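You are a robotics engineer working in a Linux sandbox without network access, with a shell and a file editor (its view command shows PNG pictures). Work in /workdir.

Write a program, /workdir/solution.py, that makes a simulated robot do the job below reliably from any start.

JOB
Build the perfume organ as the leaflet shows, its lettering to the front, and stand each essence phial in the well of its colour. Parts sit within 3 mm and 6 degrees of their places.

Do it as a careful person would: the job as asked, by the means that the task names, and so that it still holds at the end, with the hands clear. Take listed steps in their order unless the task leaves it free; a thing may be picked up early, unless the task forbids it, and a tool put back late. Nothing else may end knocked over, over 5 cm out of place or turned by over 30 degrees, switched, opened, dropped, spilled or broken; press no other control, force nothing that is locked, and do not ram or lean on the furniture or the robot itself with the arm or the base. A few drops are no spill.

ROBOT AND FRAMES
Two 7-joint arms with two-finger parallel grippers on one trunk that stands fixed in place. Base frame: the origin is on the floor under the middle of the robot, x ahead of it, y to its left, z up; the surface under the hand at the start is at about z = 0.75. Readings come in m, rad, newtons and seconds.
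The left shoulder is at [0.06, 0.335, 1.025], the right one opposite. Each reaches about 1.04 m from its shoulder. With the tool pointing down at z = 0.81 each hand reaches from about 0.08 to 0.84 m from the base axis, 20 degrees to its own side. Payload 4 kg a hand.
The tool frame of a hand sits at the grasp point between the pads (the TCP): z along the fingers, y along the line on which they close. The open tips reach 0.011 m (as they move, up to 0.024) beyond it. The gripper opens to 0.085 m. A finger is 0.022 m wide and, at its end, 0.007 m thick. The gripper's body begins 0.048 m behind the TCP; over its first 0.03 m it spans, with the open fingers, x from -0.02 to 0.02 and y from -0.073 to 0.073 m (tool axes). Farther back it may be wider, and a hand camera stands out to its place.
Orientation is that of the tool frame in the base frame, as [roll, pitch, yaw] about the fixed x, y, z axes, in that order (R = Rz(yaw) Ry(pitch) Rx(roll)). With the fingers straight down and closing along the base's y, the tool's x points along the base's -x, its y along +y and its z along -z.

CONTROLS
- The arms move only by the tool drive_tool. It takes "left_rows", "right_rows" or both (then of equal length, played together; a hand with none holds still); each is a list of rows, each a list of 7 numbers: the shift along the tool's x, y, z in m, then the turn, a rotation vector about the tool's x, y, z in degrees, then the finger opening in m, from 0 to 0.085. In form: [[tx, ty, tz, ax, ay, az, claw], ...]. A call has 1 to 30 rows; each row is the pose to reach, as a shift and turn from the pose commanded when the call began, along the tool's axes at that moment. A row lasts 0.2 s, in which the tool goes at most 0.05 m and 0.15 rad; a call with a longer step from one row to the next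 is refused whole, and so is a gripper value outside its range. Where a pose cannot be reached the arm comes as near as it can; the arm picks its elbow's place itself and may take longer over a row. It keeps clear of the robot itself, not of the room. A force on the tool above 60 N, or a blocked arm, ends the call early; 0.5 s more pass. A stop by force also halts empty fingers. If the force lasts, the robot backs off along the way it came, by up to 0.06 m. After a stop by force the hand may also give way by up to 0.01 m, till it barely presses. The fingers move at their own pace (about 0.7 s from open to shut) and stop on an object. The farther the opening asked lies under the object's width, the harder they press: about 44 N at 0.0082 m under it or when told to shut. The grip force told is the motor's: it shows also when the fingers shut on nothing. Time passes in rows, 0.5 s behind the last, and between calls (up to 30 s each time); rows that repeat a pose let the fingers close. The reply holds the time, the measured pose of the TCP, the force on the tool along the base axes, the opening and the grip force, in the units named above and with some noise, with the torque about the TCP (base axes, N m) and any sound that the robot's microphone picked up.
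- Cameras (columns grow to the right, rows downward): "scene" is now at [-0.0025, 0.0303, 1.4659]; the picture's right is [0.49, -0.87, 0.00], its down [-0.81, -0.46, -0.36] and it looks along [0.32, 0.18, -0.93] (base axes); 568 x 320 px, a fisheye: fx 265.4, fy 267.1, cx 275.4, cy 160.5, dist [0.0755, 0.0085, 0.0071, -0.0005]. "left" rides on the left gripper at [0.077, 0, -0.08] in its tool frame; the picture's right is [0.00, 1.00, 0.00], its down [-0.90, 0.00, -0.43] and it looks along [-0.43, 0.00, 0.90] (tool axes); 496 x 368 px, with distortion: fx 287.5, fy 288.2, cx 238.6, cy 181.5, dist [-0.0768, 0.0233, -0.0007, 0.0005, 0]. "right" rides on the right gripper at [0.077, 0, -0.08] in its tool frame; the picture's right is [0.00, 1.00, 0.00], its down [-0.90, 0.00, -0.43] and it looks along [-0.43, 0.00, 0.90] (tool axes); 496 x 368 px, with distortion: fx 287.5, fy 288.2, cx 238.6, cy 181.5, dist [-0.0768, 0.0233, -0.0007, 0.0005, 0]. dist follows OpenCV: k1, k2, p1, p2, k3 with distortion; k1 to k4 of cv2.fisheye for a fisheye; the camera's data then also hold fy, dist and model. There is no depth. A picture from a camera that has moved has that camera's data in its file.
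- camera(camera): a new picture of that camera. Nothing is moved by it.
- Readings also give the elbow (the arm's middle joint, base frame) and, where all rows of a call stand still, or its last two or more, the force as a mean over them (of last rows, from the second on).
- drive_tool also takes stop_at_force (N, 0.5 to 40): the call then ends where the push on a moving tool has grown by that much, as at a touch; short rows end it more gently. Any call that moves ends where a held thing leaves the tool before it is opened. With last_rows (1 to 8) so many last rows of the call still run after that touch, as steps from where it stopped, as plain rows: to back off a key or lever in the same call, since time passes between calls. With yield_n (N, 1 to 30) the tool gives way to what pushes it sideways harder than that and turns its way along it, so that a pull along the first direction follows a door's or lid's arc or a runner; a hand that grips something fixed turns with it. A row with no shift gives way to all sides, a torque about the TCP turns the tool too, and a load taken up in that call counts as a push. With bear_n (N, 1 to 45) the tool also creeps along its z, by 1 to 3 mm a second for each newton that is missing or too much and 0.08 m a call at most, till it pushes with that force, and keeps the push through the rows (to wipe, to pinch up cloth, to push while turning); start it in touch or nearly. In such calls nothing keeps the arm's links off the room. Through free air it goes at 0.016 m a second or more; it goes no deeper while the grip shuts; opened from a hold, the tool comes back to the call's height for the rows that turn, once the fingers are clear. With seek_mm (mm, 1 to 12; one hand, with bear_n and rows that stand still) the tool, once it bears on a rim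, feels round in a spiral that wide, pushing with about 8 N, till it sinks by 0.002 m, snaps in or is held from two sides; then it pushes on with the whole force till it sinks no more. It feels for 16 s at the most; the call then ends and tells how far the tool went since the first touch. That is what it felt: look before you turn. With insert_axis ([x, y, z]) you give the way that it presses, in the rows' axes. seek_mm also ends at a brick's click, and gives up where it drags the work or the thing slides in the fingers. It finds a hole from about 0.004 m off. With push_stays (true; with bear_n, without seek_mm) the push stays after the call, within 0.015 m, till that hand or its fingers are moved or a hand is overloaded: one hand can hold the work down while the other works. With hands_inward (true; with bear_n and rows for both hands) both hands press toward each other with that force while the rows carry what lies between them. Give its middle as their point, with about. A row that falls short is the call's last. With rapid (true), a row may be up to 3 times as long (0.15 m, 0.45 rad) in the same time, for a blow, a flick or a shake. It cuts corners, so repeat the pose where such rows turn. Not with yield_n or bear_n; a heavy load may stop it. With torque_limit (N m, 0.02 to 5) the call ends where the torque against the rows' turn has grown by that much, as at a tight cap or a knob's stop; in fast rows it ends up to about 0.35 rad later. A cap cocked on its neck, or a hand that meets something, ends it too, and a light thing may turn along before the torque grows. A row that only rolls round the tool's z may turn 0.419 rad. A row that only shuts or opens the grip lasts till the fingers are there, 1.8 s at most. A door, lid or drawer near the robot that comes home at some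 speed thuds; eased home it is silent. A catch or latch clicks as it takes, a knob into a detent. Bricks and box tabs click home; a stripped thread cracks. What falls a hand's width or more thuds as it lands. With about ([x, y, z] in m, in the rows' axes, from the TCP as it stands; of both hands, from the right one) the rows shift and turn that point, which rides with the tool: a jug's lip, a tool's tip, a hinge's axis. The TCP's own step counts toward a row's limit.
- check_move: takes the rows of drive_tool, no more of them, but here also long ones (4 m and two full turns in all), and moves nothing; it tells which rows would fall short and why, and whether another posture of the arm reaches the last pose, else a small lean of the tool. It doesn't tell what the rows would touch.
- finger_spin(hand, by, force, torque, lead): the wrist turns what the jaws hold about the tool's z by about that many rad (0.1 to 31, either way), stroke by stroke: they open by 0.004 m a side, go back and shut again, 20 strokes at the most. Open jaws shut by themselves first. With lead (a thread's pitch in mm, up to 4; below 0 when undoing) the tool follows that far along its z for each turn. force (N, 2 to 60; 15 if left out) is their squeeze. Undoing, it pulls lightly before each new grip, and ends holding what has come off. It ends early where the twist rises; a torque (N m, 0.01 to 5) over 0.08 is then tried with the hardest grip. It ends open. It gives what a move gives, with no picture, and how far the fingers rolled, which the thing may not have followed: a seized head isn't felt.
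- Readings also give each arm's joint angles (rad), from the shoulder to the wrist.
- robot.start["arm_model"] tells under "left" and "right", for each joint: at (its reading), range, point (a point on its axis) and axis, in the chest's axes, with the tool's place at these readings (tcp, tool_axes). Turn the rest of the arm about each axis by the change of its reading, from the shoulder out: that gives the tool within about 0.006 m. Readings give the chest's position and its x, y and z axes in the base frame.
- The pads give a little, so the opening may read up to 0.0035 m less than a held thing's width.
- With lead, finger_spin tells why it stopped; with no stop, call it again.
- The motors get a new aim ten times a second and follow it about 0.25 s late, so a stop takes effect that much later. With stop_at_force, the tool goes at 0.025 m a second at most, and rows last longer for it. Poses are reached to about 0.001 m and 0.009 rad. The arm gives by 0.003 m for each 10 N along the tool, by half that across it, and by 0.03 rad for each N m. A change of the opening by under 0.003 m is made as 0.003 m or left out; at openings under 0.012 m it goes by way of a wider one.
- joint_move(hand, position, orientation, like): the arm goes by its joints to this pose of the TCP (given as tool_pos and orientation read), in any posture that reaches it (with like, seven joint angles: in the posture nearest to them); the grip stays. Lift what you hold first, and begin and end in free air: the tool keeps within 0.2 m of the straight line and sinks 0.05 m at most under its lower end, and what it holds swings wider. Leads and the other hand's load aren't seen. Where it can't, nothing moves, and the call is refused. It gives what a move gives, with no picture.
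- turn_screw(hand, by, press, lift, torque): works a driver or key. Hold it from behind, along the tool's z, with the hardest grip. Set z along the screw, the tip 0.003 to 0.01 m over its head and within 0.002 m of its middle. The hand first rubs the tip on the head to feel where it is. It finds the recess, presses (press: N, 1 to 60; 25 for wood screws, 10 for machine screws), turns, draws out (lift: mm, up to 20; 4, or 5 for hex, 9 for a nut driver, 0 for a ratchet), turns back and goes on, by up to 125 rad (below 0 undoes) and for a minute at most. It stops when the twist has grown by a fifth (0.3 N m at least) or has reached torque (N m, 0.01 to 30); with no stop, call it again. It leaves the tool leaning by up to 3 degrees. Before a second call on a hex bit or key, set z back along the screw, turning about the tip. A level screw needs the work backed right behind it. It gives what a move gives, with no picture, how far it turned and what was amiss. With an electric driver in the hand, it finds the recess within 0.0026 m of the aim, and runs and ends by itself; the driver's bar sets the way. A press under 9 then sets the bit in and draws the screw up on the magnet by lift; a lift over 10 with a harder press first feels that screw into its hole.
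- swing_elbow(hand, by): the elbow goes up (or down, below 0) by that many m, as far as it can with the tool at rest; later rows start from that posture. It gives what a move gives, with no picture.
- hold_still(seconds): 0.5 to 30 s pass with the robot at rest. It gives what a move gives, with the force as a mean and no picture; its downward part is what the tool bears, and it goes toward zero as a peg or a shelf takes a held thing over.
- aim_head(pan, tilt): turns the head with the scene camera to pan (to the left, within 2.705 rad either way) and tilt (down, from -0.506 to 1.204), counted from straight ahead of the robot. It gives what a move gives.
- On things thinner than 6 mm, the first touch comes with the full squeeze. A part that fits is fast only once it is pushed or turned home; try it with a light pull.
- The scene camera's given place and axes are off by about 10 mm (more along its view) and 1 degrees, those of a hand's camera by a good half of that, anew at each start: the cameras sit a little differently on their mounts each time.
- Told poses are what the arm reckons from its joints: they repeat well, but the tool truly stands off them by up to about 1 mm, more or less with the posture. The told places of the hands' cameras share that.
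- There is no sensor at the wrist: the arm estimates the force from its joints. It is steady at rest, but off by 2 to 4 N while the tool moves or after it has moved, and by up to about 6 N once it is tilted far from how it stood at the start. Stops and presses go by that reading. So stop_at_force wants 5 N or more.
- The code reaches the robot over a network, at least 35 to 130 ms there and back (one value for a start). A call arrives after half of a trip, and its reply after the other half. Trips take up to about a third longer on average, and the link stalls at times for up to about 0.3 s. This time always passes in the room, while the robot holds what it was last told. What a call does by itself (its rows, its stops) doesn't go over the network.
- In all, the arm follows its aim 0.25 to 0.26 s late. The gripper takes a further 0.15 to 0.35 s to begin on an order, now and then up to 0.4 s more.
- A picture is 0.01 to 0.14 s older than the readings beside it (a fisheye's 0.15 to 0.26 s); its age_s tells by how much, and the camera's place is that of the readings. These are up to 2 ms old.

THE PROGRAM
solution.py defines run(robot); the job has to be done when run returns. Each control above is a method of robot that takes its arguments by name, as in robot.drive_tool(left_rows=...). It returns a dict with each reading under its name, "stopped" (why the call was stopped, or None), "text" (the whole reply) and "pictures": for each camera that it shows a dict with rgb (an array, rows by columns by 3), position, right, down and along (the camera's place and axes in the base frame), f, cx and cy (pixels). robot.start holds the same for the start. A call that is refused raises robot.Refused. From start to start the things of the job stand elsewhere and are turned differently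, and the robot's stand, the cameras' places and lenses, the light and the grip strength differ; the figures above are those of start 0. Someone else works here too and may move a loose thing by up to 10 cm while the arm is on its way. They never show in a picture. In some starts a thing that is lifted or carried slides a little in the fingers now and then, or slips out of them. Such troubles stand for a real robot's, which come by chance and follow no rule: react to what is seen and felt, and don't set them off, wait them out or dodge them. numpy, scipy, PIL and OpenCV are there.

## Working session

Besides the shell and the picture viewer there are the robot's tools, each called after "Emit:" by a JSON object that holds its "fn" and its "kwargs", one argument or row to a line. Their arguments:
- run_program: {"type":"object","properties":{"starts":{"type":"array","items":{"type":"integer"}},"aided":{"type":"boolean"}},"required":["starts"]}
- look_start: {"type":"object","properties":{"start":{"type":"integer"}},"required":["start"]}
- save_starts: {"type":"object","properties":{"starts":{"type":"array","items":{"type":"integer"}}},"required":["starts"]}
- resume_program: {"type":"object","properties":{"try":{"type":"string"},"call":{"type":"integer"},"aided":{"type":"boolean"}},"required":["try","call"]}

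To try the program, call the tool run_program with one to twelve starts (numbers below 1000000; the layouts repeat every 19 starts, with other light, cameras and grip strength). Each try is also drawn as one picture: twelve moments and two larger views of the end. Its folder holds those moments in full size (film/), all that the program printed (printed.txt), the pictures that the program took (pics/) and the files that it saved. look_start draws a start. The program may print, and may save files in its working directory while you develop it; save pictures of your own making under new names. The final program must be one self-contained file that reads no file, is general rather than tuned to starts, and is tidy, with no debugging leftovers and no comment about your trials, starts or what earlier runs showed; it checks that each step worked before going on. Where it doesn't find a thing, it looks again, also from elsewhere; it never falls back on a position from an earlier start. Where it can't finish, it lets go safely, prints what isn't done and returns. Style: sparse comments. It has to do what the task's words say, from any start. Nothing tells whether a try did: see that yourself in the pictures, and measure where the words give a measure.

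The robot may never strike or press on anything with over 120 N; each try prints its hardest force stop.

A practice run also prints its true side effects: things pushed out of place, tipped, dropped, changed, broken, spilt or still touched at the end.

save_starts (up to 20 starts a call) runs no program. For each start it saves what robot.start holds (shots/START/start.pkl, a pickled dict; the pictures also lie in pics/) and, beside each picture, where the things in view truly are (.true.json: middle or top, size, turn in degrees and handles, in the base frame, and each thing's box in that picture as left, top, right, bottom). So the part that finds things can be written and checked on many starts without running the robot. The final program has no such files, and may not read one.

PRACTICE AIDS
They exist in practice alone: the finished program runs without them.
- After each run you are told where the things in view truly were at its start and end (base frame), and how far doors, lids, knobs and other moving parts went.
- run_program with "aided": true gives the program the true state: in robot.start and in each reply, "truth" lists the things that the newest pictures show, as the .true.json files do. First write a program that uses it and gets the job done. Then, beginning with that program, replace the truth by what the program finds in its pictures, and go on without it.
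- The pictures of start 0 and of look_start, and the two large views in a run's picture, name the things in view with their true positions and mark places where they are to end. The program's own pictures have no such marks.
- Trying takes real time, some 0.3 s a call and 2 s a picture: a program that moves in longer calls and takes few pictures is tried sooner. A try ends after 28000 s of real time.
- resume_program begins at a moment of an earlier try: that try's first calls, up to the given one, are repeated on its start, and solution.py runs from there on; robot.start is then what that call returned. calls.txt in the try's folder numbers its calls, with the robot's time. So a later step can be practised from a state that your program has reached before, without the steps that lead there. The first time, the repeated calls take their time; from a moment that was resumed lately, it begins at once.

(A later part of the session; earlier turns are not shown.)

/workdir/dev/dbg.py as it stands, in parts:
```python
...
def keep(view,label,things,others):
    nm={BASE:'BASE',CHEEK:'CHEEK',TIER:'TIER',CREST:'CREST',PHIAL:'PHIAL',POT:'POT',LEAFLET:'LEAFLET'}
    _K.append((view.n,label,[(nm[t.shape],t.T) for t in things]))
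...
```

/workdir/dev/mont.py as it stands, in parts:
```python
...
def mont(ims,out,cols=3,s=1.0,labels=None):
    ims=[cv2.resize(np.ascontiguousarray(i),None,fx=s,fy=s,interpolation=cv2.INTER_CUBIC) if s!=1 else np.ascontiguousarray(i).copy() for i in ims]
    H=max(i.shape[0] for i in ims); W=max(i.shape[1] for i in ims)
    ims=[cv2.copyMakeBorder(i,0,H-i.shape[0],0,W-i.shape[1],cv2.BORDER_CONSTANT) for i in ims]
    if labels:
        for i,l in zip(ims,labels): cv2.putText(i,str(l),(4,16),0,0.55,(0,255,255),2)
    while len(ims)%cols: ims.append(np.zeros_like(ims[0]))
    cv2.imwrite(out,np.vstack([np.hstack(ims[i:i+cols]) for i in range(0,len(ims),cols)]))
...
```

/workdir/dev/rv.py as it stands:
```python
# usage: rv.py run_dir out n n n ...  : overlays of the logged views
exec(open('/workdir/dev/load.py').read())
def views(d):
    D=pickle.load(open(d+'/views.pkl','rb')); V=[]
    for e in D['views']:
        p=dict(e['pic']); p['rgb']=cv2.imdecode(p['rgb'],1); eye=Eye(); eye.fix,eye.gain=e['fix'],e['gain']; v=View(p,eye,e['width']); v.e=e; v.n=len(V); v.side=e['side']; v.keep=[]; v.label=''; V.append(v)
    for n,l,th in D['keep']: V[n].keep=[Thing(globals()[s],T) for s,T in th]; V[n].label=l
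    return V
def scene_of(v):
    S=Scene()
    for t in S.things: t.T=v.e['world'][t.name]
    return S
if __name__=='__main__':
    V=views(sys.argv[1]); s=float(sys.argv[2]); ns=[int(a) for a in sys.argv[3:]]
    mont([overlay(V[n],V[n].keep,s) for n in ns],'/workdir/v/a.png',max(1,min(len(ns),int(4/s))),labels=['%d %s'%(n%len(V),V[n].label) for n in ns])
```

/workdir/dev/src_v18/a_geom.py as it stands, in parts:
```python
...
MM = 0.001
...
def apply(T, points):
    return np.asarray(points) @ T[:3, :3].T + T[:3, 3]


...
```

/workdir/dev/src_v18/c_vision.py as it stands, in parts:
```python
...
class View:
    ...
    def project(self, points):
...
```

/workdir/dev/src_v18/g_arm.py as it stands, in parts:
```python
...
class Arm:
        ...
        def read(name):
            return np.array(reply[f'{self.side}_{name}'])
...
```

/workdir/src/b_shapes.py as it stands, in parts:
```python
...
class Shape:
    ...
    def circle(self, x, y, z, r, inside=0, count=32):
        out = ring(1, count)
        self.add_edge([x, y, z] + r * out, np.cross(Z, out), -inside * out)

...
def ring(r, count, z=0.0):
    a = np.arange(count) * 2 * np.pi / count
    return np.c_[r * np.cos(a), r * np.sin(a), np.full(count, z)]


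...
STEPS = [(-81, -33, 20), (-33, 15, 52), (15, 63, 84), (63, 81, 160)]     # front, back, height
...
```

```bash
cd /workdir; python3 - <<'E'
exec(open('/workdir/dev/rv.py').read().split("if __name__")[0])
def crop(v,p,r=22,s=7,marks=()):
    uv=v.project(np.array(p)); u,w=int(uv[0]),int(uv[1])
    im=np.clip(v.rgb*1.5,0,255).astype(np.uint8); im=cv2.copyMakeBorder(im,200,200,200,200,cv2.BORDER_CONSTANT)
    im=cv2.resize(im[w+200-r:w+200+r,u+200-r:u+200+r],None,fx=s,fy=s,interpolation=cv2.INTER_CUBIC)
    for q in v.project(marks) if len(marks) else (): cv2.circle(im,tuple(((q-[u-r,w-r]+0.5)*s).astype(int).tolist()),1,(0,255,0),-1)
    return im
ims=[]
for d,ns in (('036_start75',(28,30,31,39)),('036_start91',(29,31)),('036_start101',(30,32)),('036_start97',(29,31,33)),('023_start57',(31,))):
    V=views('runs/'+d)
    for n in ns:
        v=V[n]; T=v.keep[0].T
        for f,b,top in STEPS[1:3]:
            c=np.array([0,(f+b)/2,top])
            ims.append(crop(v,apply(T,(c+6*Z)*MM),marks=apply(T,np.vstack([c+ring(2.75,12,12),c+ring(2.75,8,0)])*MM)))
mont(ims,'v/a.png',6)
E
```

```text
(no output)
```

View /workdir/v/a.png

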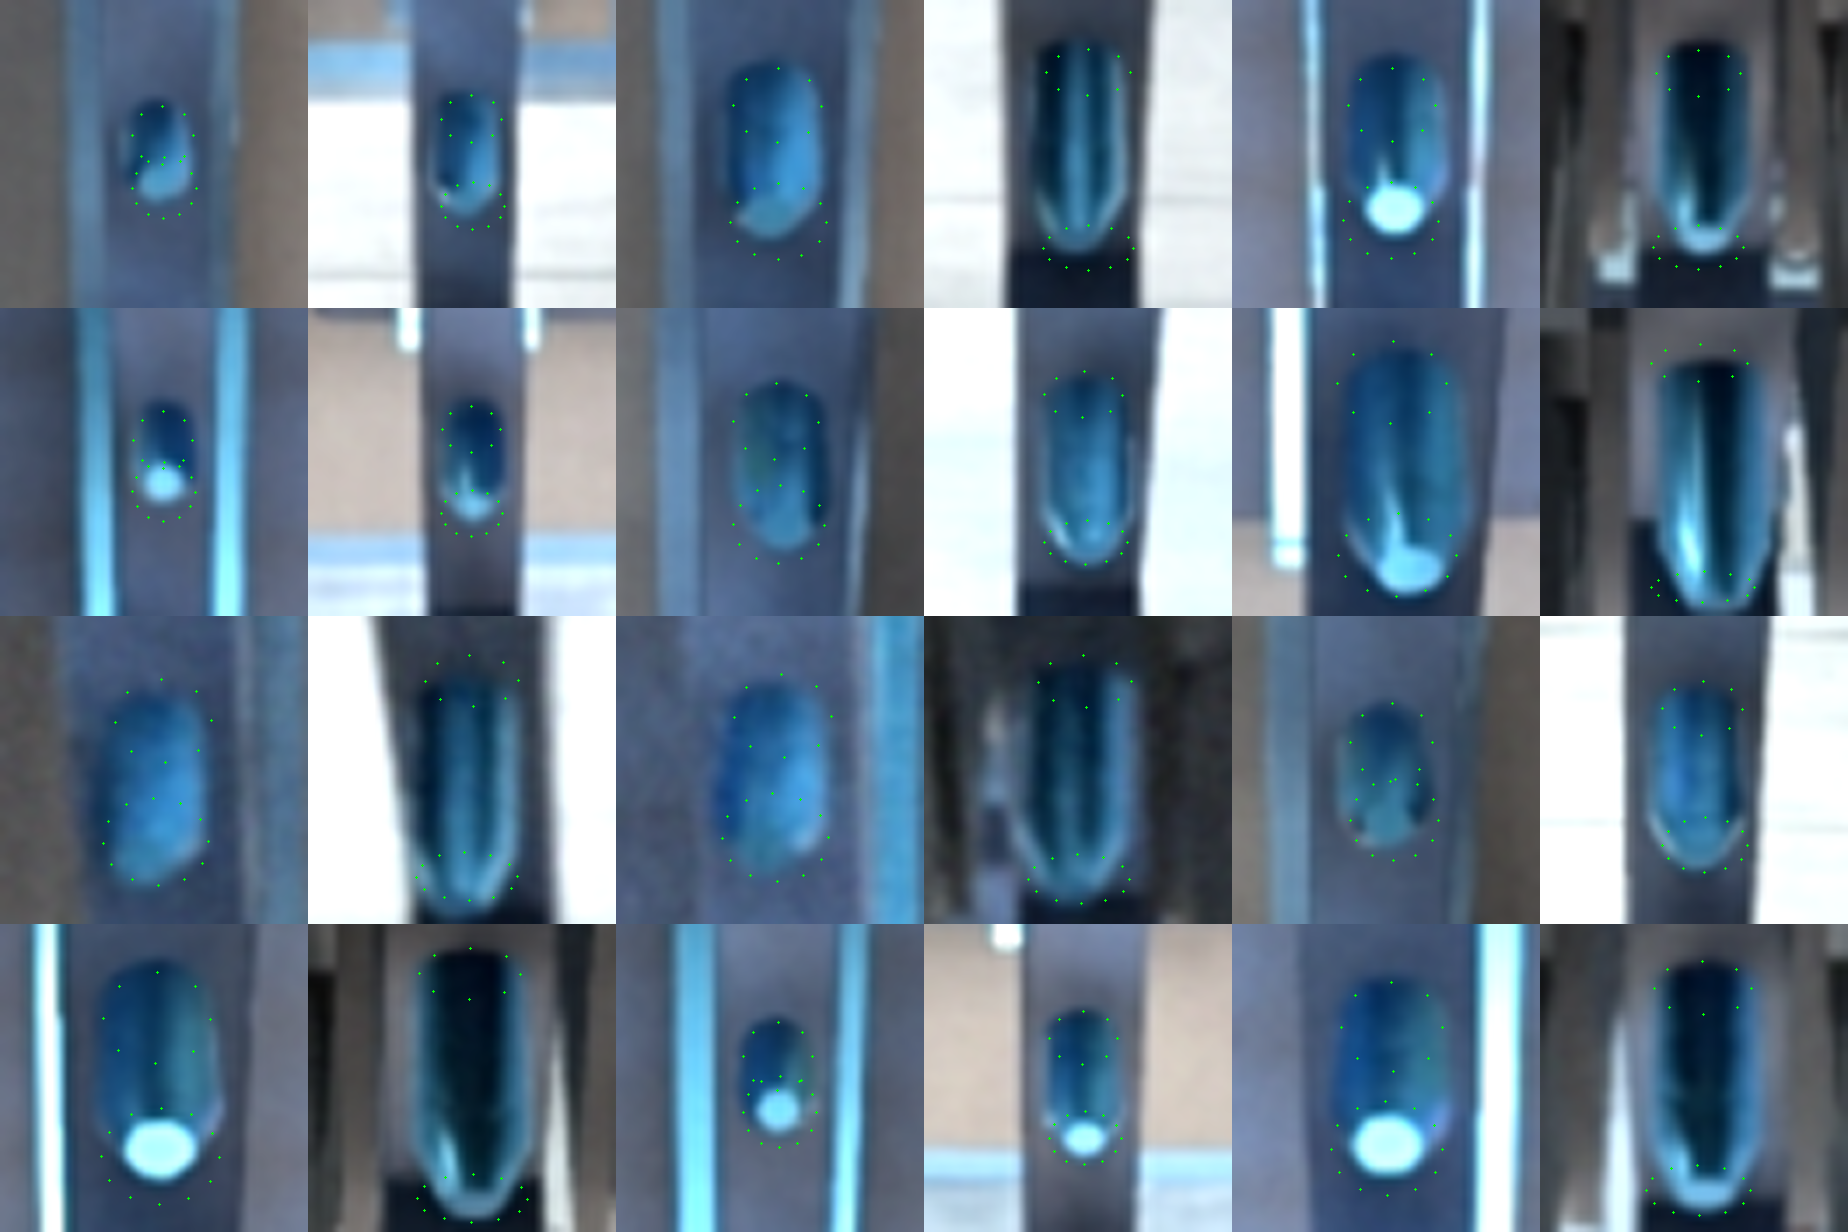

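```bash
cd /workdir; wc -l src/*.py; cat dev/mk.sh; cat dev/dbg.py; cat src/a_geom.py
```

```text
   92 src/a_geom.py
  327 src/b_shapes.py
  217 src/c_vision.py
  140 src/d_search.py
  215 src/e_scene.py
  147 src/f_joints.py
  137 src/g_arm.py
  136 src/h_grips.py
  114 src/i_moves.py
  173 src/j_job.py
  151 src/k_job.py
 1849 total
#!/bin/bash
# usage: mk.sh [extra files]  -> solution.py
cd /workdir; cat src/*.py "$@" > solution.py; python3 -c "import ast;ast.parse(open('solution.py').read())"

# ---- development only
import pickle, time, traceback
np.set_printoptions(precision=1,suppress=True,linewidth=200)
_T=[]; _L=[]; _V=[]; _K=[]; _N=[0,0]; _R=[None]
def dbg(*a): _L.append(' '.join(str(x) for x in a))
def calls(): return _N[0]
def seen(arm,view):
    view.n=len(_V); p=dict(_R[0]); p['rgb']=cv2.imencode('.png',p['rgb'])[1]
    _V.append(dict(side=arm.side,pic=p,width=arm.width,fix=arm.eye.fix,gain=arm.eye.gain,call=_N[0],told=arm.told,q=arm.q,world={t.name:t.T for t in _J[0].scene.things},held=arm.held and arm.held.name,grip=arm.hold))
def keep(view,label,things,others):
    nm={BASE:'BASE',CHEEK:'CHEEK',TIER:'TIER',CREST:'CREST',PHIAL:'PHIAL',POT:'POT',LEAFLET:'LEAFLET'}
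    _K.append((view.n,label,[(nm[t.shape],t.T) for t in things]))
class _Spy:
    def __init__(s,r): s.r=r; s.start=r.start; s.Refused=r.Refused; s.truth={}
    def __getattr__(s,n):
        def f(**k):
            rep=getattr(s.r,n)(**k); _N[0]+=1
            if n=='camera': _R[0]=rep['pictures'][k['camera']]
            if 'sound' in rep['text'].lower() or 'thud' in rep['text'].lower(): dbg('  SOUND',_N[0],[l for l in rep['text'].split('\n') if 'sound' in l.lower() or 'thud' in l.lower()])
            if 'out of reach' in rep['text']: dbg('  NOTE SHORT',_N[0],[l for l in rep['text'].split('\n') if 'out of reach' in l])
            s.last=rep; s.stop=rep.get('stopped') if n!='camera' else getattr(s,'stop',None); _T.append((_N[0],n,rep.get('time_s'),rep.get('stopped'),[rep.get(a+b) for a in ('left_','right_') for b in ('tool_pos','width','contact_force')])); _N[1]=rep.get('time_s',_N[1])
            return rep
        return f
_J=[None]; _init=Job.__init__
def _i(self,robot): _J[0]=self; _init(self,robot)
Job.__init__=_i
_run=run
def run(robot):
    t0=time.time()
    try: _run(_Spy(robot))
    except Exception: dbg(traceback.format_exc()); print(traceback.format_exc()[-600:])
    print('calls',_N[0],'sim',_N[1],'pics',len(_V),'real %.0f'%(time.time()-t0))
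    open('log.txt','w').write('\n'.join(_L)+'\n'); pickle.dump(dict(views=_V,keep=_K,calls=_T),open('views.pkl','wb'))
"""Builds the perfume organ of the leaflet and stands each phial in the well of its colour."""
import collections
import functools
import itertools

import cv2
import numpy as np
from scipy.optimize import linear_sum_assignment
from scipy.spatial.transform import Rotation

MM = 0.001
X, Y, Z = np.eye(3)


# ---------------------------------------------------------------- poses

def pose(p=(0, 0, 0), R=np.eye(3)):
    T = np.eye(4)
    T[:3, :3], T[:3, 3] = R, p
    return T


def turn(axis, degrees):
    return Rotation.from_rotvec(np.multiply(axis, np.radians(degrees))).as_matrix()


def rotvec(R):
    return Rotation.from_matrix(R[:3, :3]).as_rotvec()


def inverse(T):
    return pose(-T[:3, :3].T @ T[:3, 3], T[:3, :3].T)


def apply(T, points):
    return np.asarray(points) @ T[:3, :3].T + T[:3, 3]


def shifted(T, by):
    return pose(T[:3, 3] + by, T[:3, :3])


def nudged(T, delta):
    """T after a small shift and turn along its own axes."""
    return T @ pose(delta[:3], Rotation.from_rotvec(delta[3:]).as_matrix())


def offset(A, B):
    """The nudge that takes pose A to pose B."""
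    D = inverse(A) @ B
    return np.r_[D[:3, 3], rotvec(D)]


def moved(T, delta):
    """T after a small shift and turn along the base axes."""
    return pose(T[:3, 3] + delta[:3], Rotation.from_rotvec(delta[3:]).as_matrix() @ T[:3, :3])


def change(A, B):
    """The move that takes pose A to pose B."""
    return np.r_[B[:3, 3] - A[:3, 3], rotvec(B[:3, :3] @ A[:3, :3].T)]


def adjoint(T):
    """Turns a nudge of pose T into the same nudge told in the frame that T is given in."""
    R = T[:3, :3]
    return np.block([[R, np.cross(T[:3, 3], R.T).T], [0 * R, R]])


def yaw_of(T):
    return np.degrees(np.arctan2(T[1, 0], T[0, 0]))


def lean_of(T):
    return np.degrees(np.arccos(np.clip(T[2, 2], -1, 1)))


def level(T):
    return pose(T[:3, 3], turn(Z, yaw_of(T)))


def wrap(degrees):
    return (degrees + 180) % 360 - 180


def unit(v):
    return v / np.maximum(np.linalg.norm(v, axis=-1, keepdims=True), 1e-12)


def norm(v):
    return np.linalg.norm(v, axis=-1)
```

```bash
cd /workdir; cat src/b_shapes.py
```

```text
# ---------------------------------------------------------------- the kit's parts (given in mm)

FAR = 0.04
HALF_TURN = pose(R=turn(Z, 180))


class Shape:
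    """Solids (for occlusion and clearance), sharp edges and round walls (for fitting)."""

    def __init__(self, period, least):
        self.period = period    # after how many degrees round its upright it looks the same
        self.least = least      # the support from which a fit counts
        self.rests = [np.eye(4)]                        # the ways it can lie on a level face
        self.twins = [np.eye(4)] + [HALF_TURN] * (period == 180)    # the poses that only its colours tell apart
        self.solids, self.drums, self.bands, self.marks, self.arrises = [], [], [], [], []
        self.edges, self.core, self.tint = np.zeros((0, 9)), np.zeros((0, 3)), None

    def box(self, x0, x1, y0, y1, z0, z1):
        self.solids.append((np.array([x0, y0, z0]) * MM, np.array([x1, y1, z1]) * MM, False))

    def rod(self, r, z0, z1):
        self.solids.append((np.array([-r, -r, z0]) * MM, np.array([r, r, z1]) * MM, True))

    def drum(self, r, z0, z1):
        """A rod whose outline shows."""
        self.rod(r, z0, z1)
        self.drums.append((r * MM, z0 * MM, z1 * MM))

    def band(self, r, z, above=0):
        """A line round a wall, made out from close by; above is 1 where it is brighter above, -1 where darker."""
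        self.bands.append((r * MM, z * MM, above))

    def arris(self, a, b, r, first, second):
        """The edge from a to b, rounded off with radius r, between faces that look these two ways."""
        axis = np.linspace(a, b, int(norm(np.subtract(b, a)) / 4) + 2)[1:-1] - r * (first + second)
        self.arrises.append((axis * MM, r * MM, first, second))

    def paint(self, points, tint):
        """Points at which every line of sight meets about this colour."""
        self.core, self.tint = np.array(points) * MM, tint

    def mark(self, points, facing=Z, within=180):
        """Points whose colour, seen from about this side, tells which part it is and which way round."""
        self.marks.append((np.array(points) * MM, facing, np.cos(np.radians(within))))

    def join(self, other, at):
        self.solids += [(lo + at, hi + at, is_round) for lo, hi, is_round in other.solids]
        self.edges = np.vstack([self.edges, other.edges + np.r_[at, np.zeros(6)]])

    def lies(self, R):
        self.rests.append(pose(-Z * (self.skin @ R[2]).min(), R))

    def add_edge(self, points, tangents, brighter):
        rows = np.hstack(np.broadcast_arrays(points * MM, unit(tangents), np.asarray(brighter, float)))
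        self.edges = np.vstack([self.edges, rows])

    def line(self, a, b, brighter=(0, 0, 0), step=4):
        a, b = np.array(a, float), np.array(b, float)
        length = norm(b - a)
        along = np.linspace(2, length - 2, max(4, int(length / step)))
        self.add_edge(a + np.outer(along / length, b - a), b - a, brighter)

    def outline(self, x0, x1, y0, y1, z, inside=0, step=4):
        """A level rectangle; inside is 1 where it is brighter than its surroundings, -1 where darker."""
        self.line((x0, y0, z), (x1, y0, z), inside * Y, step)
        self.line((x0, y1, z), (x1, y1, z), -inside * Y, step)
        self.line((x0, y0, z), (x0, y1, z), inside * X, step)
        self.line((x1, y0, z), (x1, y1, z), -inside * X, step)

    def circle(self, x, y, z, r, inside=0, count=32):
        out = ring(1, count)
        self.add_edge([x, y, z] + r * out, np.cross(Z, out), -inside * out)

    def skin(self):
        """Points over the surfaces of the solids."""
        parts = []
        for lo, hi, is_round in self.solids:
            axes = [np.linspace(a, b, min(int((b - a) / 0.005) + 2, 40)) for a, b in zip(lo, hi)]
            if is_round:
                parts += [ring(hi[0], 16, z) for z in axes[2]] + [ring(hi[0] / 2, 6, hi[2])]
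            else:
                for k in range(3):
                    face = [axis[[0, -1]] if i == k else axis for i, axis in enumerate(axes)]
                    parts.append(np.stack(np.meshgrid(*face), -1).reshape(-1, 3))
        return np.vstack(parts)

    def inner(self):
        """Points well inside the solids."""
        grids = [np.meshgrid(*[np.linspace(a, b, 2 * int((b - a) / 0.012) + 3)[1:-1] for a, b in zip(lo, hi)])
                 for lo, hi, _ in self.solids]
        return np.vstack([np.stack(grid, -1).reshape(-1, 3) for grid in grids])

    def ball(self):
        middle = (self.corners.min(0) + self.corners.max(0)) / 2
        return middle, norm(self.corners - middle).max()

    def corners(self):
        return np.array([c for lo, hi, _ in self.solids for c in itertools.product(*zip(lo, hi))])

    def distance(self, points):
        """How near the points come to the solids (below zero: inside), up to a finger's length."""
        lo, hi = self.corners.min(0) - FAR, self.corners.max(0) + FAR
        points = points[((points > lo) & (points < hi)).all(1)]
        least = FAR
        for lo, hi, is_round in self.solids if len(points) else ():
            out = np.maximum(lo - points, points - hi)
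            if is_round:
                out = np.c_[norm(points[:, :2]) - hi[0], out[:, 2]]
            least = min(least, (norm(np.maximum(out, 0)) + np.minimum(out.max(1), 0)).min())
        return least

    def contour(self, eye):
        """Edge samples, with the outlines of the round walls as seen from eye."""
        rows, out = [self.edges], ring(1, 36) @ turn(Z, np.degrees(np.arctan2(eye[1], eye[0])) + 5).T
        for r, z, above in self.bands if norm(eye) < 0.24 else ():
            front = out[(unit(eye - r * out - z * Z) * out).sum(1) > 0.25]
            rows.append(np.c_[r * front + z * Z, np.cross(Z, front), 0 * front + above * Z])
        for axis, r, first, second in self.arrises:
            tangents = 0 * axis + np.cross(first, second)
            normals = unit(np.cross(tangents, eye - axis))
            normals *= np.sign(normals @ (first + second))[:, None]
            points = axis + r * normals
            plain = ~hidden(Thing(self, np.eye(4)), points, 2 * points - eye, -0.3 * MM)      # against the background
            rows.append(np.c_[points, tangents, 0 * axis][plain & (np.minimum(normals @ first, normals @ second) > -0.03)])
        for r, z0, z1 in self.drums:
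            near = out @ eye > r
            rims = r * out + np.outer(np.where(near, z0, z1), Z)
            rows.append(np.c_[rims, np.cross(Z, out), 0 * out])
            if norm(eye[:2]) > 1.5 * r:
                spread = np.arccos(r / norm(eye[:2]))
                for a in np.arctan2(eye[1], eye[0]) + np.array([-spread, spread]):
                    rows.append([[r * np.cos(a), r * np.sin(a), z, 0, 0, 1, 0, 0, 0]
                                 for z in np.linspace(z0 + 1.5 * MM, z1 - 1.5 * MM, 6)])
        return np.vstack(rows)


def bottom(shape, T):
    return (shape.skin @ T[2, :3]).min() + T[2, 3]


def ring(r, count, z=0.0):
    a = np.arange(count) * 2 * np.pi / count
    return np.c_[r * np.cos(a), r * np.sin(a), np.full(count, z)]


# Colours as (log red/green, log blue/green, log brightness); a tint also has its tolerances.
BASE_RGB = np.array([118, 88, 72])
DARK_WOOD = (0.27, -0.19, 4.2), (0.1, 0.12, 0.35)
PLATE, CREST_BACK, PAPER = (-0.04, -0.15, 4.2), (0.22, -0.12, 4.35), (0.04, -0.06, 5.37)
AMBER = (0.33, -0.72, 4.55), (0.13, 0.25, 0.4)
COLOURS = {'yellow': (0.17, -1.1, 4.98), 'green': (-0.53, -0.6, 4.69), 'white': (0.03, -0.02, 5.45),
           'orange': (0.65, -0.62, 4.92), 'red': (0.97, -0.07, 4.61), 'purple': (0.42, 0.67, 4.72),
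           'pink': (0.5, 0.2, 5.24), 'blue': (-0.26, 0.61, 4.74), 'brown': (0.33, -0.23, 4.48),
           'black': (0.03, 0.01, 4.36), 'teal': (-0.86, 0.01, 4.73), 'grey': (0.0, 0.03, 5.04),
           'green tier': (-0.25, -0.19, 4.81), 'pink tier': (0.2, 0.03, 5.35), 'cream tier': (0.04, -0.1, 5.45)}
ROWS = {'green tier': ('brown', 'black', 'teal', 'grey'), 'pink tier': ('red', 'purple', 'pink', 'blue'),
        'cream tier': ('yellow', 'green', 'white', 'orange')}       # from the lowest step up, left to right

SPAN = 112                      # half the distance between the cheeks
BOARD, CHANNEL_TOP, CHANNEL_Y, RING_Y, RING_TOP = 14, 23, 21, -87, 21.8
STEPS = [(-81, -33, 20), (-33, 15, 52), (15, 63, 84), (63, 81, 160)]     # front, back, height
PIN = 12
WELLS, WELL_FLOOR, TIER_TOP = (-75, -25, 25, 75), 4.3, 16.6
CREST_BAR, CREST_TOP = 9.8, 46
PHIAL_TOP, POT_TOP, STRIPS_TOP = 58, 29.5, 65
TOPPLED = (90, 22, 45, 68, 115)         # the leans at which a round part that has fallen is looked for


def base_shape():
    s = Shape(360, 0.7)
    s.box(-135, 135, -110, 110, 0, BOARD)
    for x in (-SPAN, SPAN):
        for side in (-1, 1):
            s.box(x + side * 7.5 - 2, x + side * 7.5 + 2, CHANNEL_Y - 85.5, CHANNEL_Y + 85.5, BOARD, CHANNEL_TOP)
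        s.outline(x - 9.5, x + 9.5, CHANNEL_Y - 85.5, CHANNEL_Y + 85.5, CHANNEL_TOP, 1, 6)
        s.outline(x - 5.5, x + 5.5, CHANNEL_Y - 81.5, CHANNEL_Y + 81.5, CHANNEL_TOP, -1, 6)
    s.box(-15.5, 15.5, RING_Y - 15.5, RING_Y + 15.5, BOARD, RING_TOP)
    s.circle(0, RING_Y, RING_TOP, 15.8, 1)
    s.circle(0, RING_Y, RING_TOP, 12.65, -1)
    return s


def cheek_shape():
    s = Shape(360, 0.52)
    below = 9
    for front, back, top in STEPS:
        s.box(-5, 5, front, back, 0, top)
        s.box(-2.5, 2.5, (front + back) / 2 - 2.5, (front + back) / 2 + 2.5, top, top + PIN)
        for x in (-5, 5):
            s.line((x, front, top), (x, back, top), step=3)
            s.line((x, front, below), (x, front, top))
        s.line((-5, front, top), (5, front, top))
        s.line((-5, front, below), (5, front, below))
        below = top
    s.line((-5, 81, below), (5, 81, below))
    for x in (-5, 5):
        s.line((x, 81, 9), (x, 81, below), step=8)
    s.paint([(0, y, z) for z in (15, 45, 75, 114, 150) for front, back, top in STEPS if z < top
             for y in range(front + 6, back, 10)], DARK_WOOD)
    s.mark(s.core / MM)
    for side in (-90, 90):
        s.lies(turn(Y, side))
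    return s


def tier_shape():
    s = Shape(180, 0.65)
    s.box(-122, 122, -22, 22, 0, TIER_TOP)
    s.outline(-122, 122, -22, 22, TIER_TOP, 0, 6)
    s.mark([(x, y, TIER_TOP - 1) for x in (-98, -50, 0, 50, 98) for y in (-12, 0, 12)])
    for x in WELLS:
        s.circle(x, 0, TIER_TOP, 13)
        s.mark(ring(3, 8, 9) + x * X, Z, 32)
    for x in (-SPAN, SPAN):
        s.circle(x, 0, TIER_TOP, 3.2, -1, 12)
    return s


def crest_shape():
    s = Shape(180, 0.55)
    s.box(-122, 122, -9, 9, 0, CREST_BAR)
    s.box(-89, 89, -5, 5, CREST_BAR, CREST_TOP - 1)
    s.outline(-122, 122, -9, 9, CREST_BAR)
    for side in (-1, 1):
        s.circle(SPAN * side, 0, CREST_BAR, 3.65, 0, 24)
        s.line((-122, 9 * side, 0), (122, 9 * side, 0), step=8)
        s.arris((-87, 6 * side, CREST_TOP), (87, 6 * side, CREST_TOP), 3.5, side * Y, Z)
        s.arris((90 * side, -6, CREST_TOP), (90 * side, 6, CREST_TOP), 3.5, side * X, Z)
        for end in (-1, 1):
            s.line((122 * end, 9 * side, 0), (122 * end, 9 * side, CREST_BAR))
            s.arris((90 * end, 6 * side, CREST_BAR), (90 * end, 6 * side, CREST_TOP), 3.5, side * Y, end * X)
        s.mark([(x, 6 * side, z) for x in range(-72, 73, 12) for z in (21, 26, 31)], side * Y, 76)
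    s.paint([(x, 0, 9) for x in (-104, -96, 96, 104)] + [(x, 0, 45) for x in range(-80, 81, 16)], DARK_WOOD)
    s.lies(turn(X, 94.6))
    return s


def phial_shape():
    s = Shape(0, 0.52)
    s.drum(10, 42, PHIAL_TOP - 1)
    s.drum(12.5, 0.8, 36)
    for z, above in ((7.4, 0), (20.2, 1), (30.1, -1), (33.9, 0)):
        s.band(12.5, z, above)
    s.mark(ring(2.5, 8, PHIAL_TOP - 4))
    for lean in TOPPLED:
        s.lies(turn(X, lean))
    return s


def pot_shape():
    s = Shape(0, 0.6)
    s.drum(12, 0, POT_TOP)
    s.circle(0, 0, POT_TOP, 12)
    s.rod(9.5, POT_TOP, STRIPS_TOP)
    s.paint(np.vstack([ring(8, 8, 9), ring(8, 8, 18)]), AMBER)
    s.mark(s.core / MM)
    s.mark([(x, 0, z) for x in (-3, 0, 3) for z in (42, 48, 54, 60)], Y, 50)
    s.twins.append(pose(POT_TOP * MM * Z, turn(Y, 180)))
    for lean in TOPPLED:
        s.lies(turn(X, lean))
    return s


def leaflet_shape():
    s = Shape(360, 0.55)
    s.box(-225, 225, 0, 305, -6, 0)
    s.outline(-210, 210, 0, 300, 0, 0, 12)
    for y in (95, 184, 270):
        s.line((-200, y, 0), (200, y, 0), step=12)
    s.outline(109, 193, 13, 81, 0, -1, 3)
    s.paint([(x, y, 0) for x in range(115, 190, 8) for y in (18, 24, 77)], DARK_WOOD)
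    s.mark(s.core / MM)
    s.rests = [pose(R=turn(X, 60))]
    return s


def tip_reach(width):
    """How far the finger tips stand beyond the TCP at this opening."""
    return 0.024 - 0.057 + np.sqrt(0.057 ** 2 - (width / 2 - 0.0055) ** 2)


def hand_shape(width):
    return opened_hand(int(np.clip(round(width / MM), 0, 85)))


@functools.lru_cache(maxsize=None)
def opened_hand(width):
    s = Shape(360, 0)
    a, tip = width / 2, tip_reach(width * MM) / MM
    knuckle = 64 + 0.26 * a
    for side in (-1, 1):
        for x, y0, y1, z0, z1 in [(11, a, a + 7, tip - 8, tip), (11, a, a + 13, tip - 40, tip - 7),
                                  (15, a, a + 34, tip - 55, tip - 40),
                                  (19, 0.5 * a, (a + 40 + knuckle) / 2, tip - 70, tip - 55),
                                  (19, 0.3 * a, knuckle, -96, tip - 70)]:
            s.box(-x, x, *sorted((side * y0, side * y1)), z0, z1)
        s.line((9, side * a, tip), (-9, side * a, tip), -side * Y, 1)
        s.line((-11, side * a, tip - 3), (-11, side * a, tip - 24), -side * Y, 1)
    s.box(-20, 20, -42, 42, -100, -48)
    s.box(-40, 40, -40, 40, -260, -98)
    s.box(-50, 50, -50, 50, -350, -260)
    s.box(-56, -30, -18, 18, -122, -80)
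    s.box(38, 100, -18, 18, -125, -78)
    s.box(38, 82, -48, 48, -168, -135)
    return s


class Thing:
    def __init__(self, shape, T=None, name=''):
        self.shape, self.T, self.name = shape, T, name

    @property
    def middle(self):
        return apply(self.T, self.shape.ball[0])

    def distance(self, points):
        return self.shape.distance(apply(inverse(self.T), points))

    def clashes(self, others):
        inner = apply(self.T, self.shape.inner)
        return any(other.distance(inner) < 0 for other in others)
```

```bash
cd /workdir; cat src/c_vision.py
```

```text
# ---------------------------------------------------------------- pictures and model fitting

MOUNT = pose([0.077, 0, -0.08], turn(Y, -25.48) @ turn(Z, 90))      # a hand camera in its tool's frame


def camera_pose(picture):
    u, _, vt = np.linalg.svd(np.column_stack([picture['right'], picture['down'], picture['along']]))
    return pose(picture['position'], u @ vt)


def hue(rgb):
    r, g, b = np.moveaxis(np.log(np.asarray(rgb) + 8), -1, 0)
    return np.stack([r - g, b - g, (r + g + b) / 3], -1)


def likeness(rgb, tint):
    return np.exp(-0.5 * (((hue(rgb) - tint[0]) / tint[1]) ** 2).sum(-1))


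class Eye:
    """What is known about one hand camera: its true mount, the error of its told place and its colour gains."""

    def __init__(self):
        self.fix, self.bias = np.eye(4), np.zeros(3)
        self.gain = np.ones(3)


class View:
    def __init__(self, picture, eye, width):
        self.eye, self.told = eye, shifted(camera_pose(picture), eye.bias)
        self.tool = self.told @ inverse(MOUNT)
        self.rgb = cv2.GaussianBlur(picture['rgb'].astype(np.float32), (0, 0), 0.6)
        self.focal = np.array([picture['f'], picture['fy']])
        self.centre = np.array([picture['cx'], picture['cy']])
        self.dist = picture['dist']
        self.hand = Thing(hand_shape(width), self.tool)
        self.tints = {}

    @property
    def T(self):
        return self.told @ self.eye.fix

    def project(self, points):
        q = apply(inverse(self.T), points)
        depth = np.maximum(q[..., 2], 1e-6)
        x, y = np.clip(q[..., 0] / depth, -2, 2), np.clip(q[..., 1] / depth, -2, 2)
        k1, k2, p1, p2, k3 = self.dist
        r = x * x + y * y
        bent = np.stack([x * k + 2 * p1 * x * y + p2 * (r + 2 * x * x),
                         y * k + p1 * (r + 2 * y * y) + 2 * p2 * x * y], -1)
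        return bent * self.focal + self.centre

    def inside(self, uv, margin=3):
        height, width = self.rgb.shape[:2]
        return ((uv >= margin) & (uv <= [width - 1 - margin, height - 1 - margin])).all(-1)

    def sample(self, uv, image=None):
        uv = np.float32(uv)
        grid = uv.reshape(len(uv), -1, 2)
        out = cv2.remap(self.rgb if image is None else image, grid, None, cv2.INTER_LINEAR,
                        borderMode=cv2.BORDER_REPLICATE)
        return out.reshape(*uv.shape[:-1], -1)

    def free(self):
        """1 where the picture is not taken up by the hand."""
        height, width = self.rgb.shape[:2]
        rays = (np.mgrid[2:width:4, 2:height:4].T.reshape(-1, 2) - self.centre) / self.focal
        rays *= 1 - self.dist[0] * (rays ** 2).sum(1, keepdims=True)
        covered = hidden(self.hand, apply(self.T, 0.3 * np.c_[rays, np.ones(len(rays))]), self.T[:3, 3], 3 * MM)
        return cv2.resize(np.float32(~covered).reshape(height // 4, -1), (width, height))

    def likeness(self, tint):
        if tint not in self.tints:
            self.tints[tint] = np.float32(likeness(self.rgb * self.eye.gain, tint))
        return self.tints[tint]

    def colour(self, points, others=()):
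        """The median colour at those of the points that it sees, or None."""
        points = points[self.sees(points, others)]
        return np.median(self.sample(self.project(points)), 0) * self.eye.gain if len(points) > 2 else None

    def sees(self, points, others=(), own=None):
        ok = self.inside(self.project(points))
        if not ok.any():
            return ok
        eye, inside = self.T[:3, 3], points[ok]
        middle = inside.mean(0)
        way, girth = unit(eye - middle), norm(inside - middle).max()
        covered = hidden(own, inside, eye, -0.3 * MM) if own else np.zeros(len(inside), bool)
        for thing in others if own and own.shape is self.hand.shape else [self.hand, *others]:
            if norm(np.cross(thing.middle - eye, way)) < girth + thing.shape.ball[1]:
                covered |= hidden(thing, inside, eye, 1.5 * MM)
        ok[ok] = ~covered
        return ok


def hidden(thing, points, eye, grow):
    """Which lines of sight from the points to the eye pass through the thing."""
    back = inverse(thing.T)
    start = apply(back, points)
    way = apply(back, eye) - start
    way[abs(way) < 1e-9] = 1e-9
    hit = np.zeros(len(start), bool)
    for lo, hi, is_round in thing.shape.solids:
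        a, b = (lo - grow - start) / way, (hi + grow - start) / way
        enter = np.maximum(np.minimum(a, b).max(1), 0)
        leave = np.minimum(np.maximum(a, b).min(1), 0.85)
        through = enter < leave
        if is_round:
            t = np.clip(-(start * way)[:, :2].sum(1) / (way ** 2)[:, :2].sum(1), enter, leave)
            through &= norm((start + t[:, None] * way)[:, :2]) < hi[0] + grow
        hit |= through
    return hit


class Matches:
    """The picture's edge nearest to each visible edge sample of a thing, within reach pixels."""

    def __init__(self, view, thing, others, reach):
        self.view = view
        rows = thing.shape.contour(apply(inverse(thing.T), view.T[:3, 3]))
        world = apply(thing.T, rows[:, :3])
        R = thing.T[:3, :3]
        uv = view.project(world)
        tangent = view.project(world + MM * rows[:, 3:6] @ R.T) - uv
        keep = view.sees(world, others, thing) & (norm(tangent) > 0.25 * view.focal[0] * MM / norm(world - view.T[:3, 3]))
        rows, world, uv, tangent = rows[keep], world[keep], uv[keep], unit(tangent[keep])
        self.index = np.flatnonzero(keep)
        self.points, self.normal = rows[:, :3], tangent[:, ::-1] * [1, -1]
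        self.found, self.weight = uv, np.zeros(len(uv))
        if not len(uv):
            return
        steps = np.arange(-reach - 1, reach + 1.01, 0.5)
        across = uv[:, None] + steps[:, None] * self.normal[:, None]
        profile = sum(view.sample(across + k * tangent[:, None]) for k in (-1, 0, 1)) / 3
        slope = profile[:, 2:] - profile[:, :-2]
        strength = norm(slope) / np.sqrt(profile.mean((1, 2))[:, None] / 120 + 0.15)
        sign = np.sign(((view.project(world + MM * rows[:, 6:] @ R.T) - uv) * self.normal).sum(1))
        sign[norm(rows[:, 6:]) == 0] = 0
        left, mid, right = strength[:, :-2], strength[:, 1:-1], strength[:, 2:]
        peak = (mid >= left) & (mid > right) & (sign[:, None] * slope[:, 1:-1, 1] >= 0)
        best = np.argmax(peak * np.sqrt(mid) * np.exp(-0.5 * (steps[2:-2] / reach) ** 2), 1)
        at = np.arange(len(uv)), best
        shift = 0.25 * (right[at] - left[at]) / np.maximum(2 * mid[at] - left[at] - right[at], 1e-6)
        self.found = uv + (steps[2:-2][best] + shift * peak[at])[:, None] * self.normal
        self.weight = peak[at] * np.clip((mid[at] - 3) / 9, 0, 1)

    def linearise(self, T):
        """Pixel errors at pose T, the samples' places, and how the errors grow as those move."""
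        world = apply(T, self.points)
        uv = self.view.project(world)
        slope = np.stack([((self.view.project(world + 1e-5 * e) - uv) * self.normal).sum(1) for e in (X, Y, Z)], 1)
        return ((uv - self.found) * self.normal).sum(1), world, slope / 1e-5


# support: the share of the visible edge samples that the pictures confirm; weakest: that for its worst axis
Fit = collections.namedtuple('Fit', 'T support weakest count information')
WIDE = (8, 5, 3, 2, 2)


def jacobian(T, world, slope):
    local = slope @ T[:3, :3]
    return np.hstack([local, np.cross(apply(inverse(T), world), local)])


def fit(shape, start, views, others, spread, frame=None, reaches=(5, 3, 2, 2)):
    """Moves a shape onto its edges; spread says how freely, along and about the axes of frame or the base's."""
    thing = Thing(shape, start)
    A = adjoint(inverse(pose(start[:3, 3]) if frame is None else frame) @ start)
    stiffness = A.T @ np.diag(1 / np.square(spread)) @ A
    views = [view for view in views if view.inside(view.project(apply(start, shape.inner))).any()]
    for reach in reaches:
        matches = [m for m in (Matches(view, thing, others, reach) for view in views) if len(m.points)]
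        for scale in (0.5 * reach, 0.3 * reach, 0.2 * reach):
            H, g = stiffness.copy(), stiffness @ offset(start, thing.T)
            for m in matches:
                error, world, slope = m.linearise(thing.T)
                J, w = jacobian(thing.T, world, slope), m.weight / (1 + (error / scale) ** 2)
                H += J.T @ (J * w[:, None])
                g += J.T @ (w * error)
            thing.T = nudged(thing.T, -np.linalg.solve(H, g))
    good, count, firm, whole = 0, 0, np.zeros(2), np.full(2, 1e-9)
    for m in matches:
        error, _, slope = m.linearise(thing.T)
        confirmed, bearing = m.weight * (abs(error) < 0.9), (unit(slope) @ thing.T[:3, :2]) ** 4
        good, count = good + confirmed.sum(), count + len(error)
        firm, whole = firm + confirmed @ bearing, whole + bearing.sum(0)
    return Fit(thing.T, good / max(count, 1), (firm / whole).min(), count, H)


def merit(found):
    return (found.support - 0.4) * found.count


def polish(shape, found, views, others, spread):
    """Shakes a middling fit out of a false hold."""
    kicks = np.eye(6)[[0, 0, 1, 1, 2, 5]] * np.c_[[0.0035, 0.007, 0.0035, 0.007, 0.004, 0.035]]
    for _ in range(3 if 0.36 < found.support < 0.68 else 0):
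        best = max((fit(shape, moved(found.T, kick), views, others, spread) for kick in (*kicks, *-kicks)), key=merit)
        if best.support < found.support + 0.02:
            break
        found = best
    return found


def refit(shape, T, views, others, firm, loose, guesses, frame=None):
    """The fit close to T, unless one of the other guesses leads to a plainly better one."""
    kept = fit(shape, T, views, others, firm, frame, WIDE)
    if kept.support > 0.75 and kept.weakest > 0.45:
        return kept
    other = max((fit(shape, guess, views, others, loose, frame, WIDE) for guess in guesses), key=merit)
    dbg('   refit', *['| %.2f %.2f %d %s' % (f.support, f.weakest, f.count, offset(T, f.T) * 1000) for f in (kept, other)])  # DBG
    gain = max(other.support - kept.support, (other.weakest - kept.weakest) / 2.5)
    return other if other.support > max(0.65, kept.support) and gain > 0.2 else kept
```

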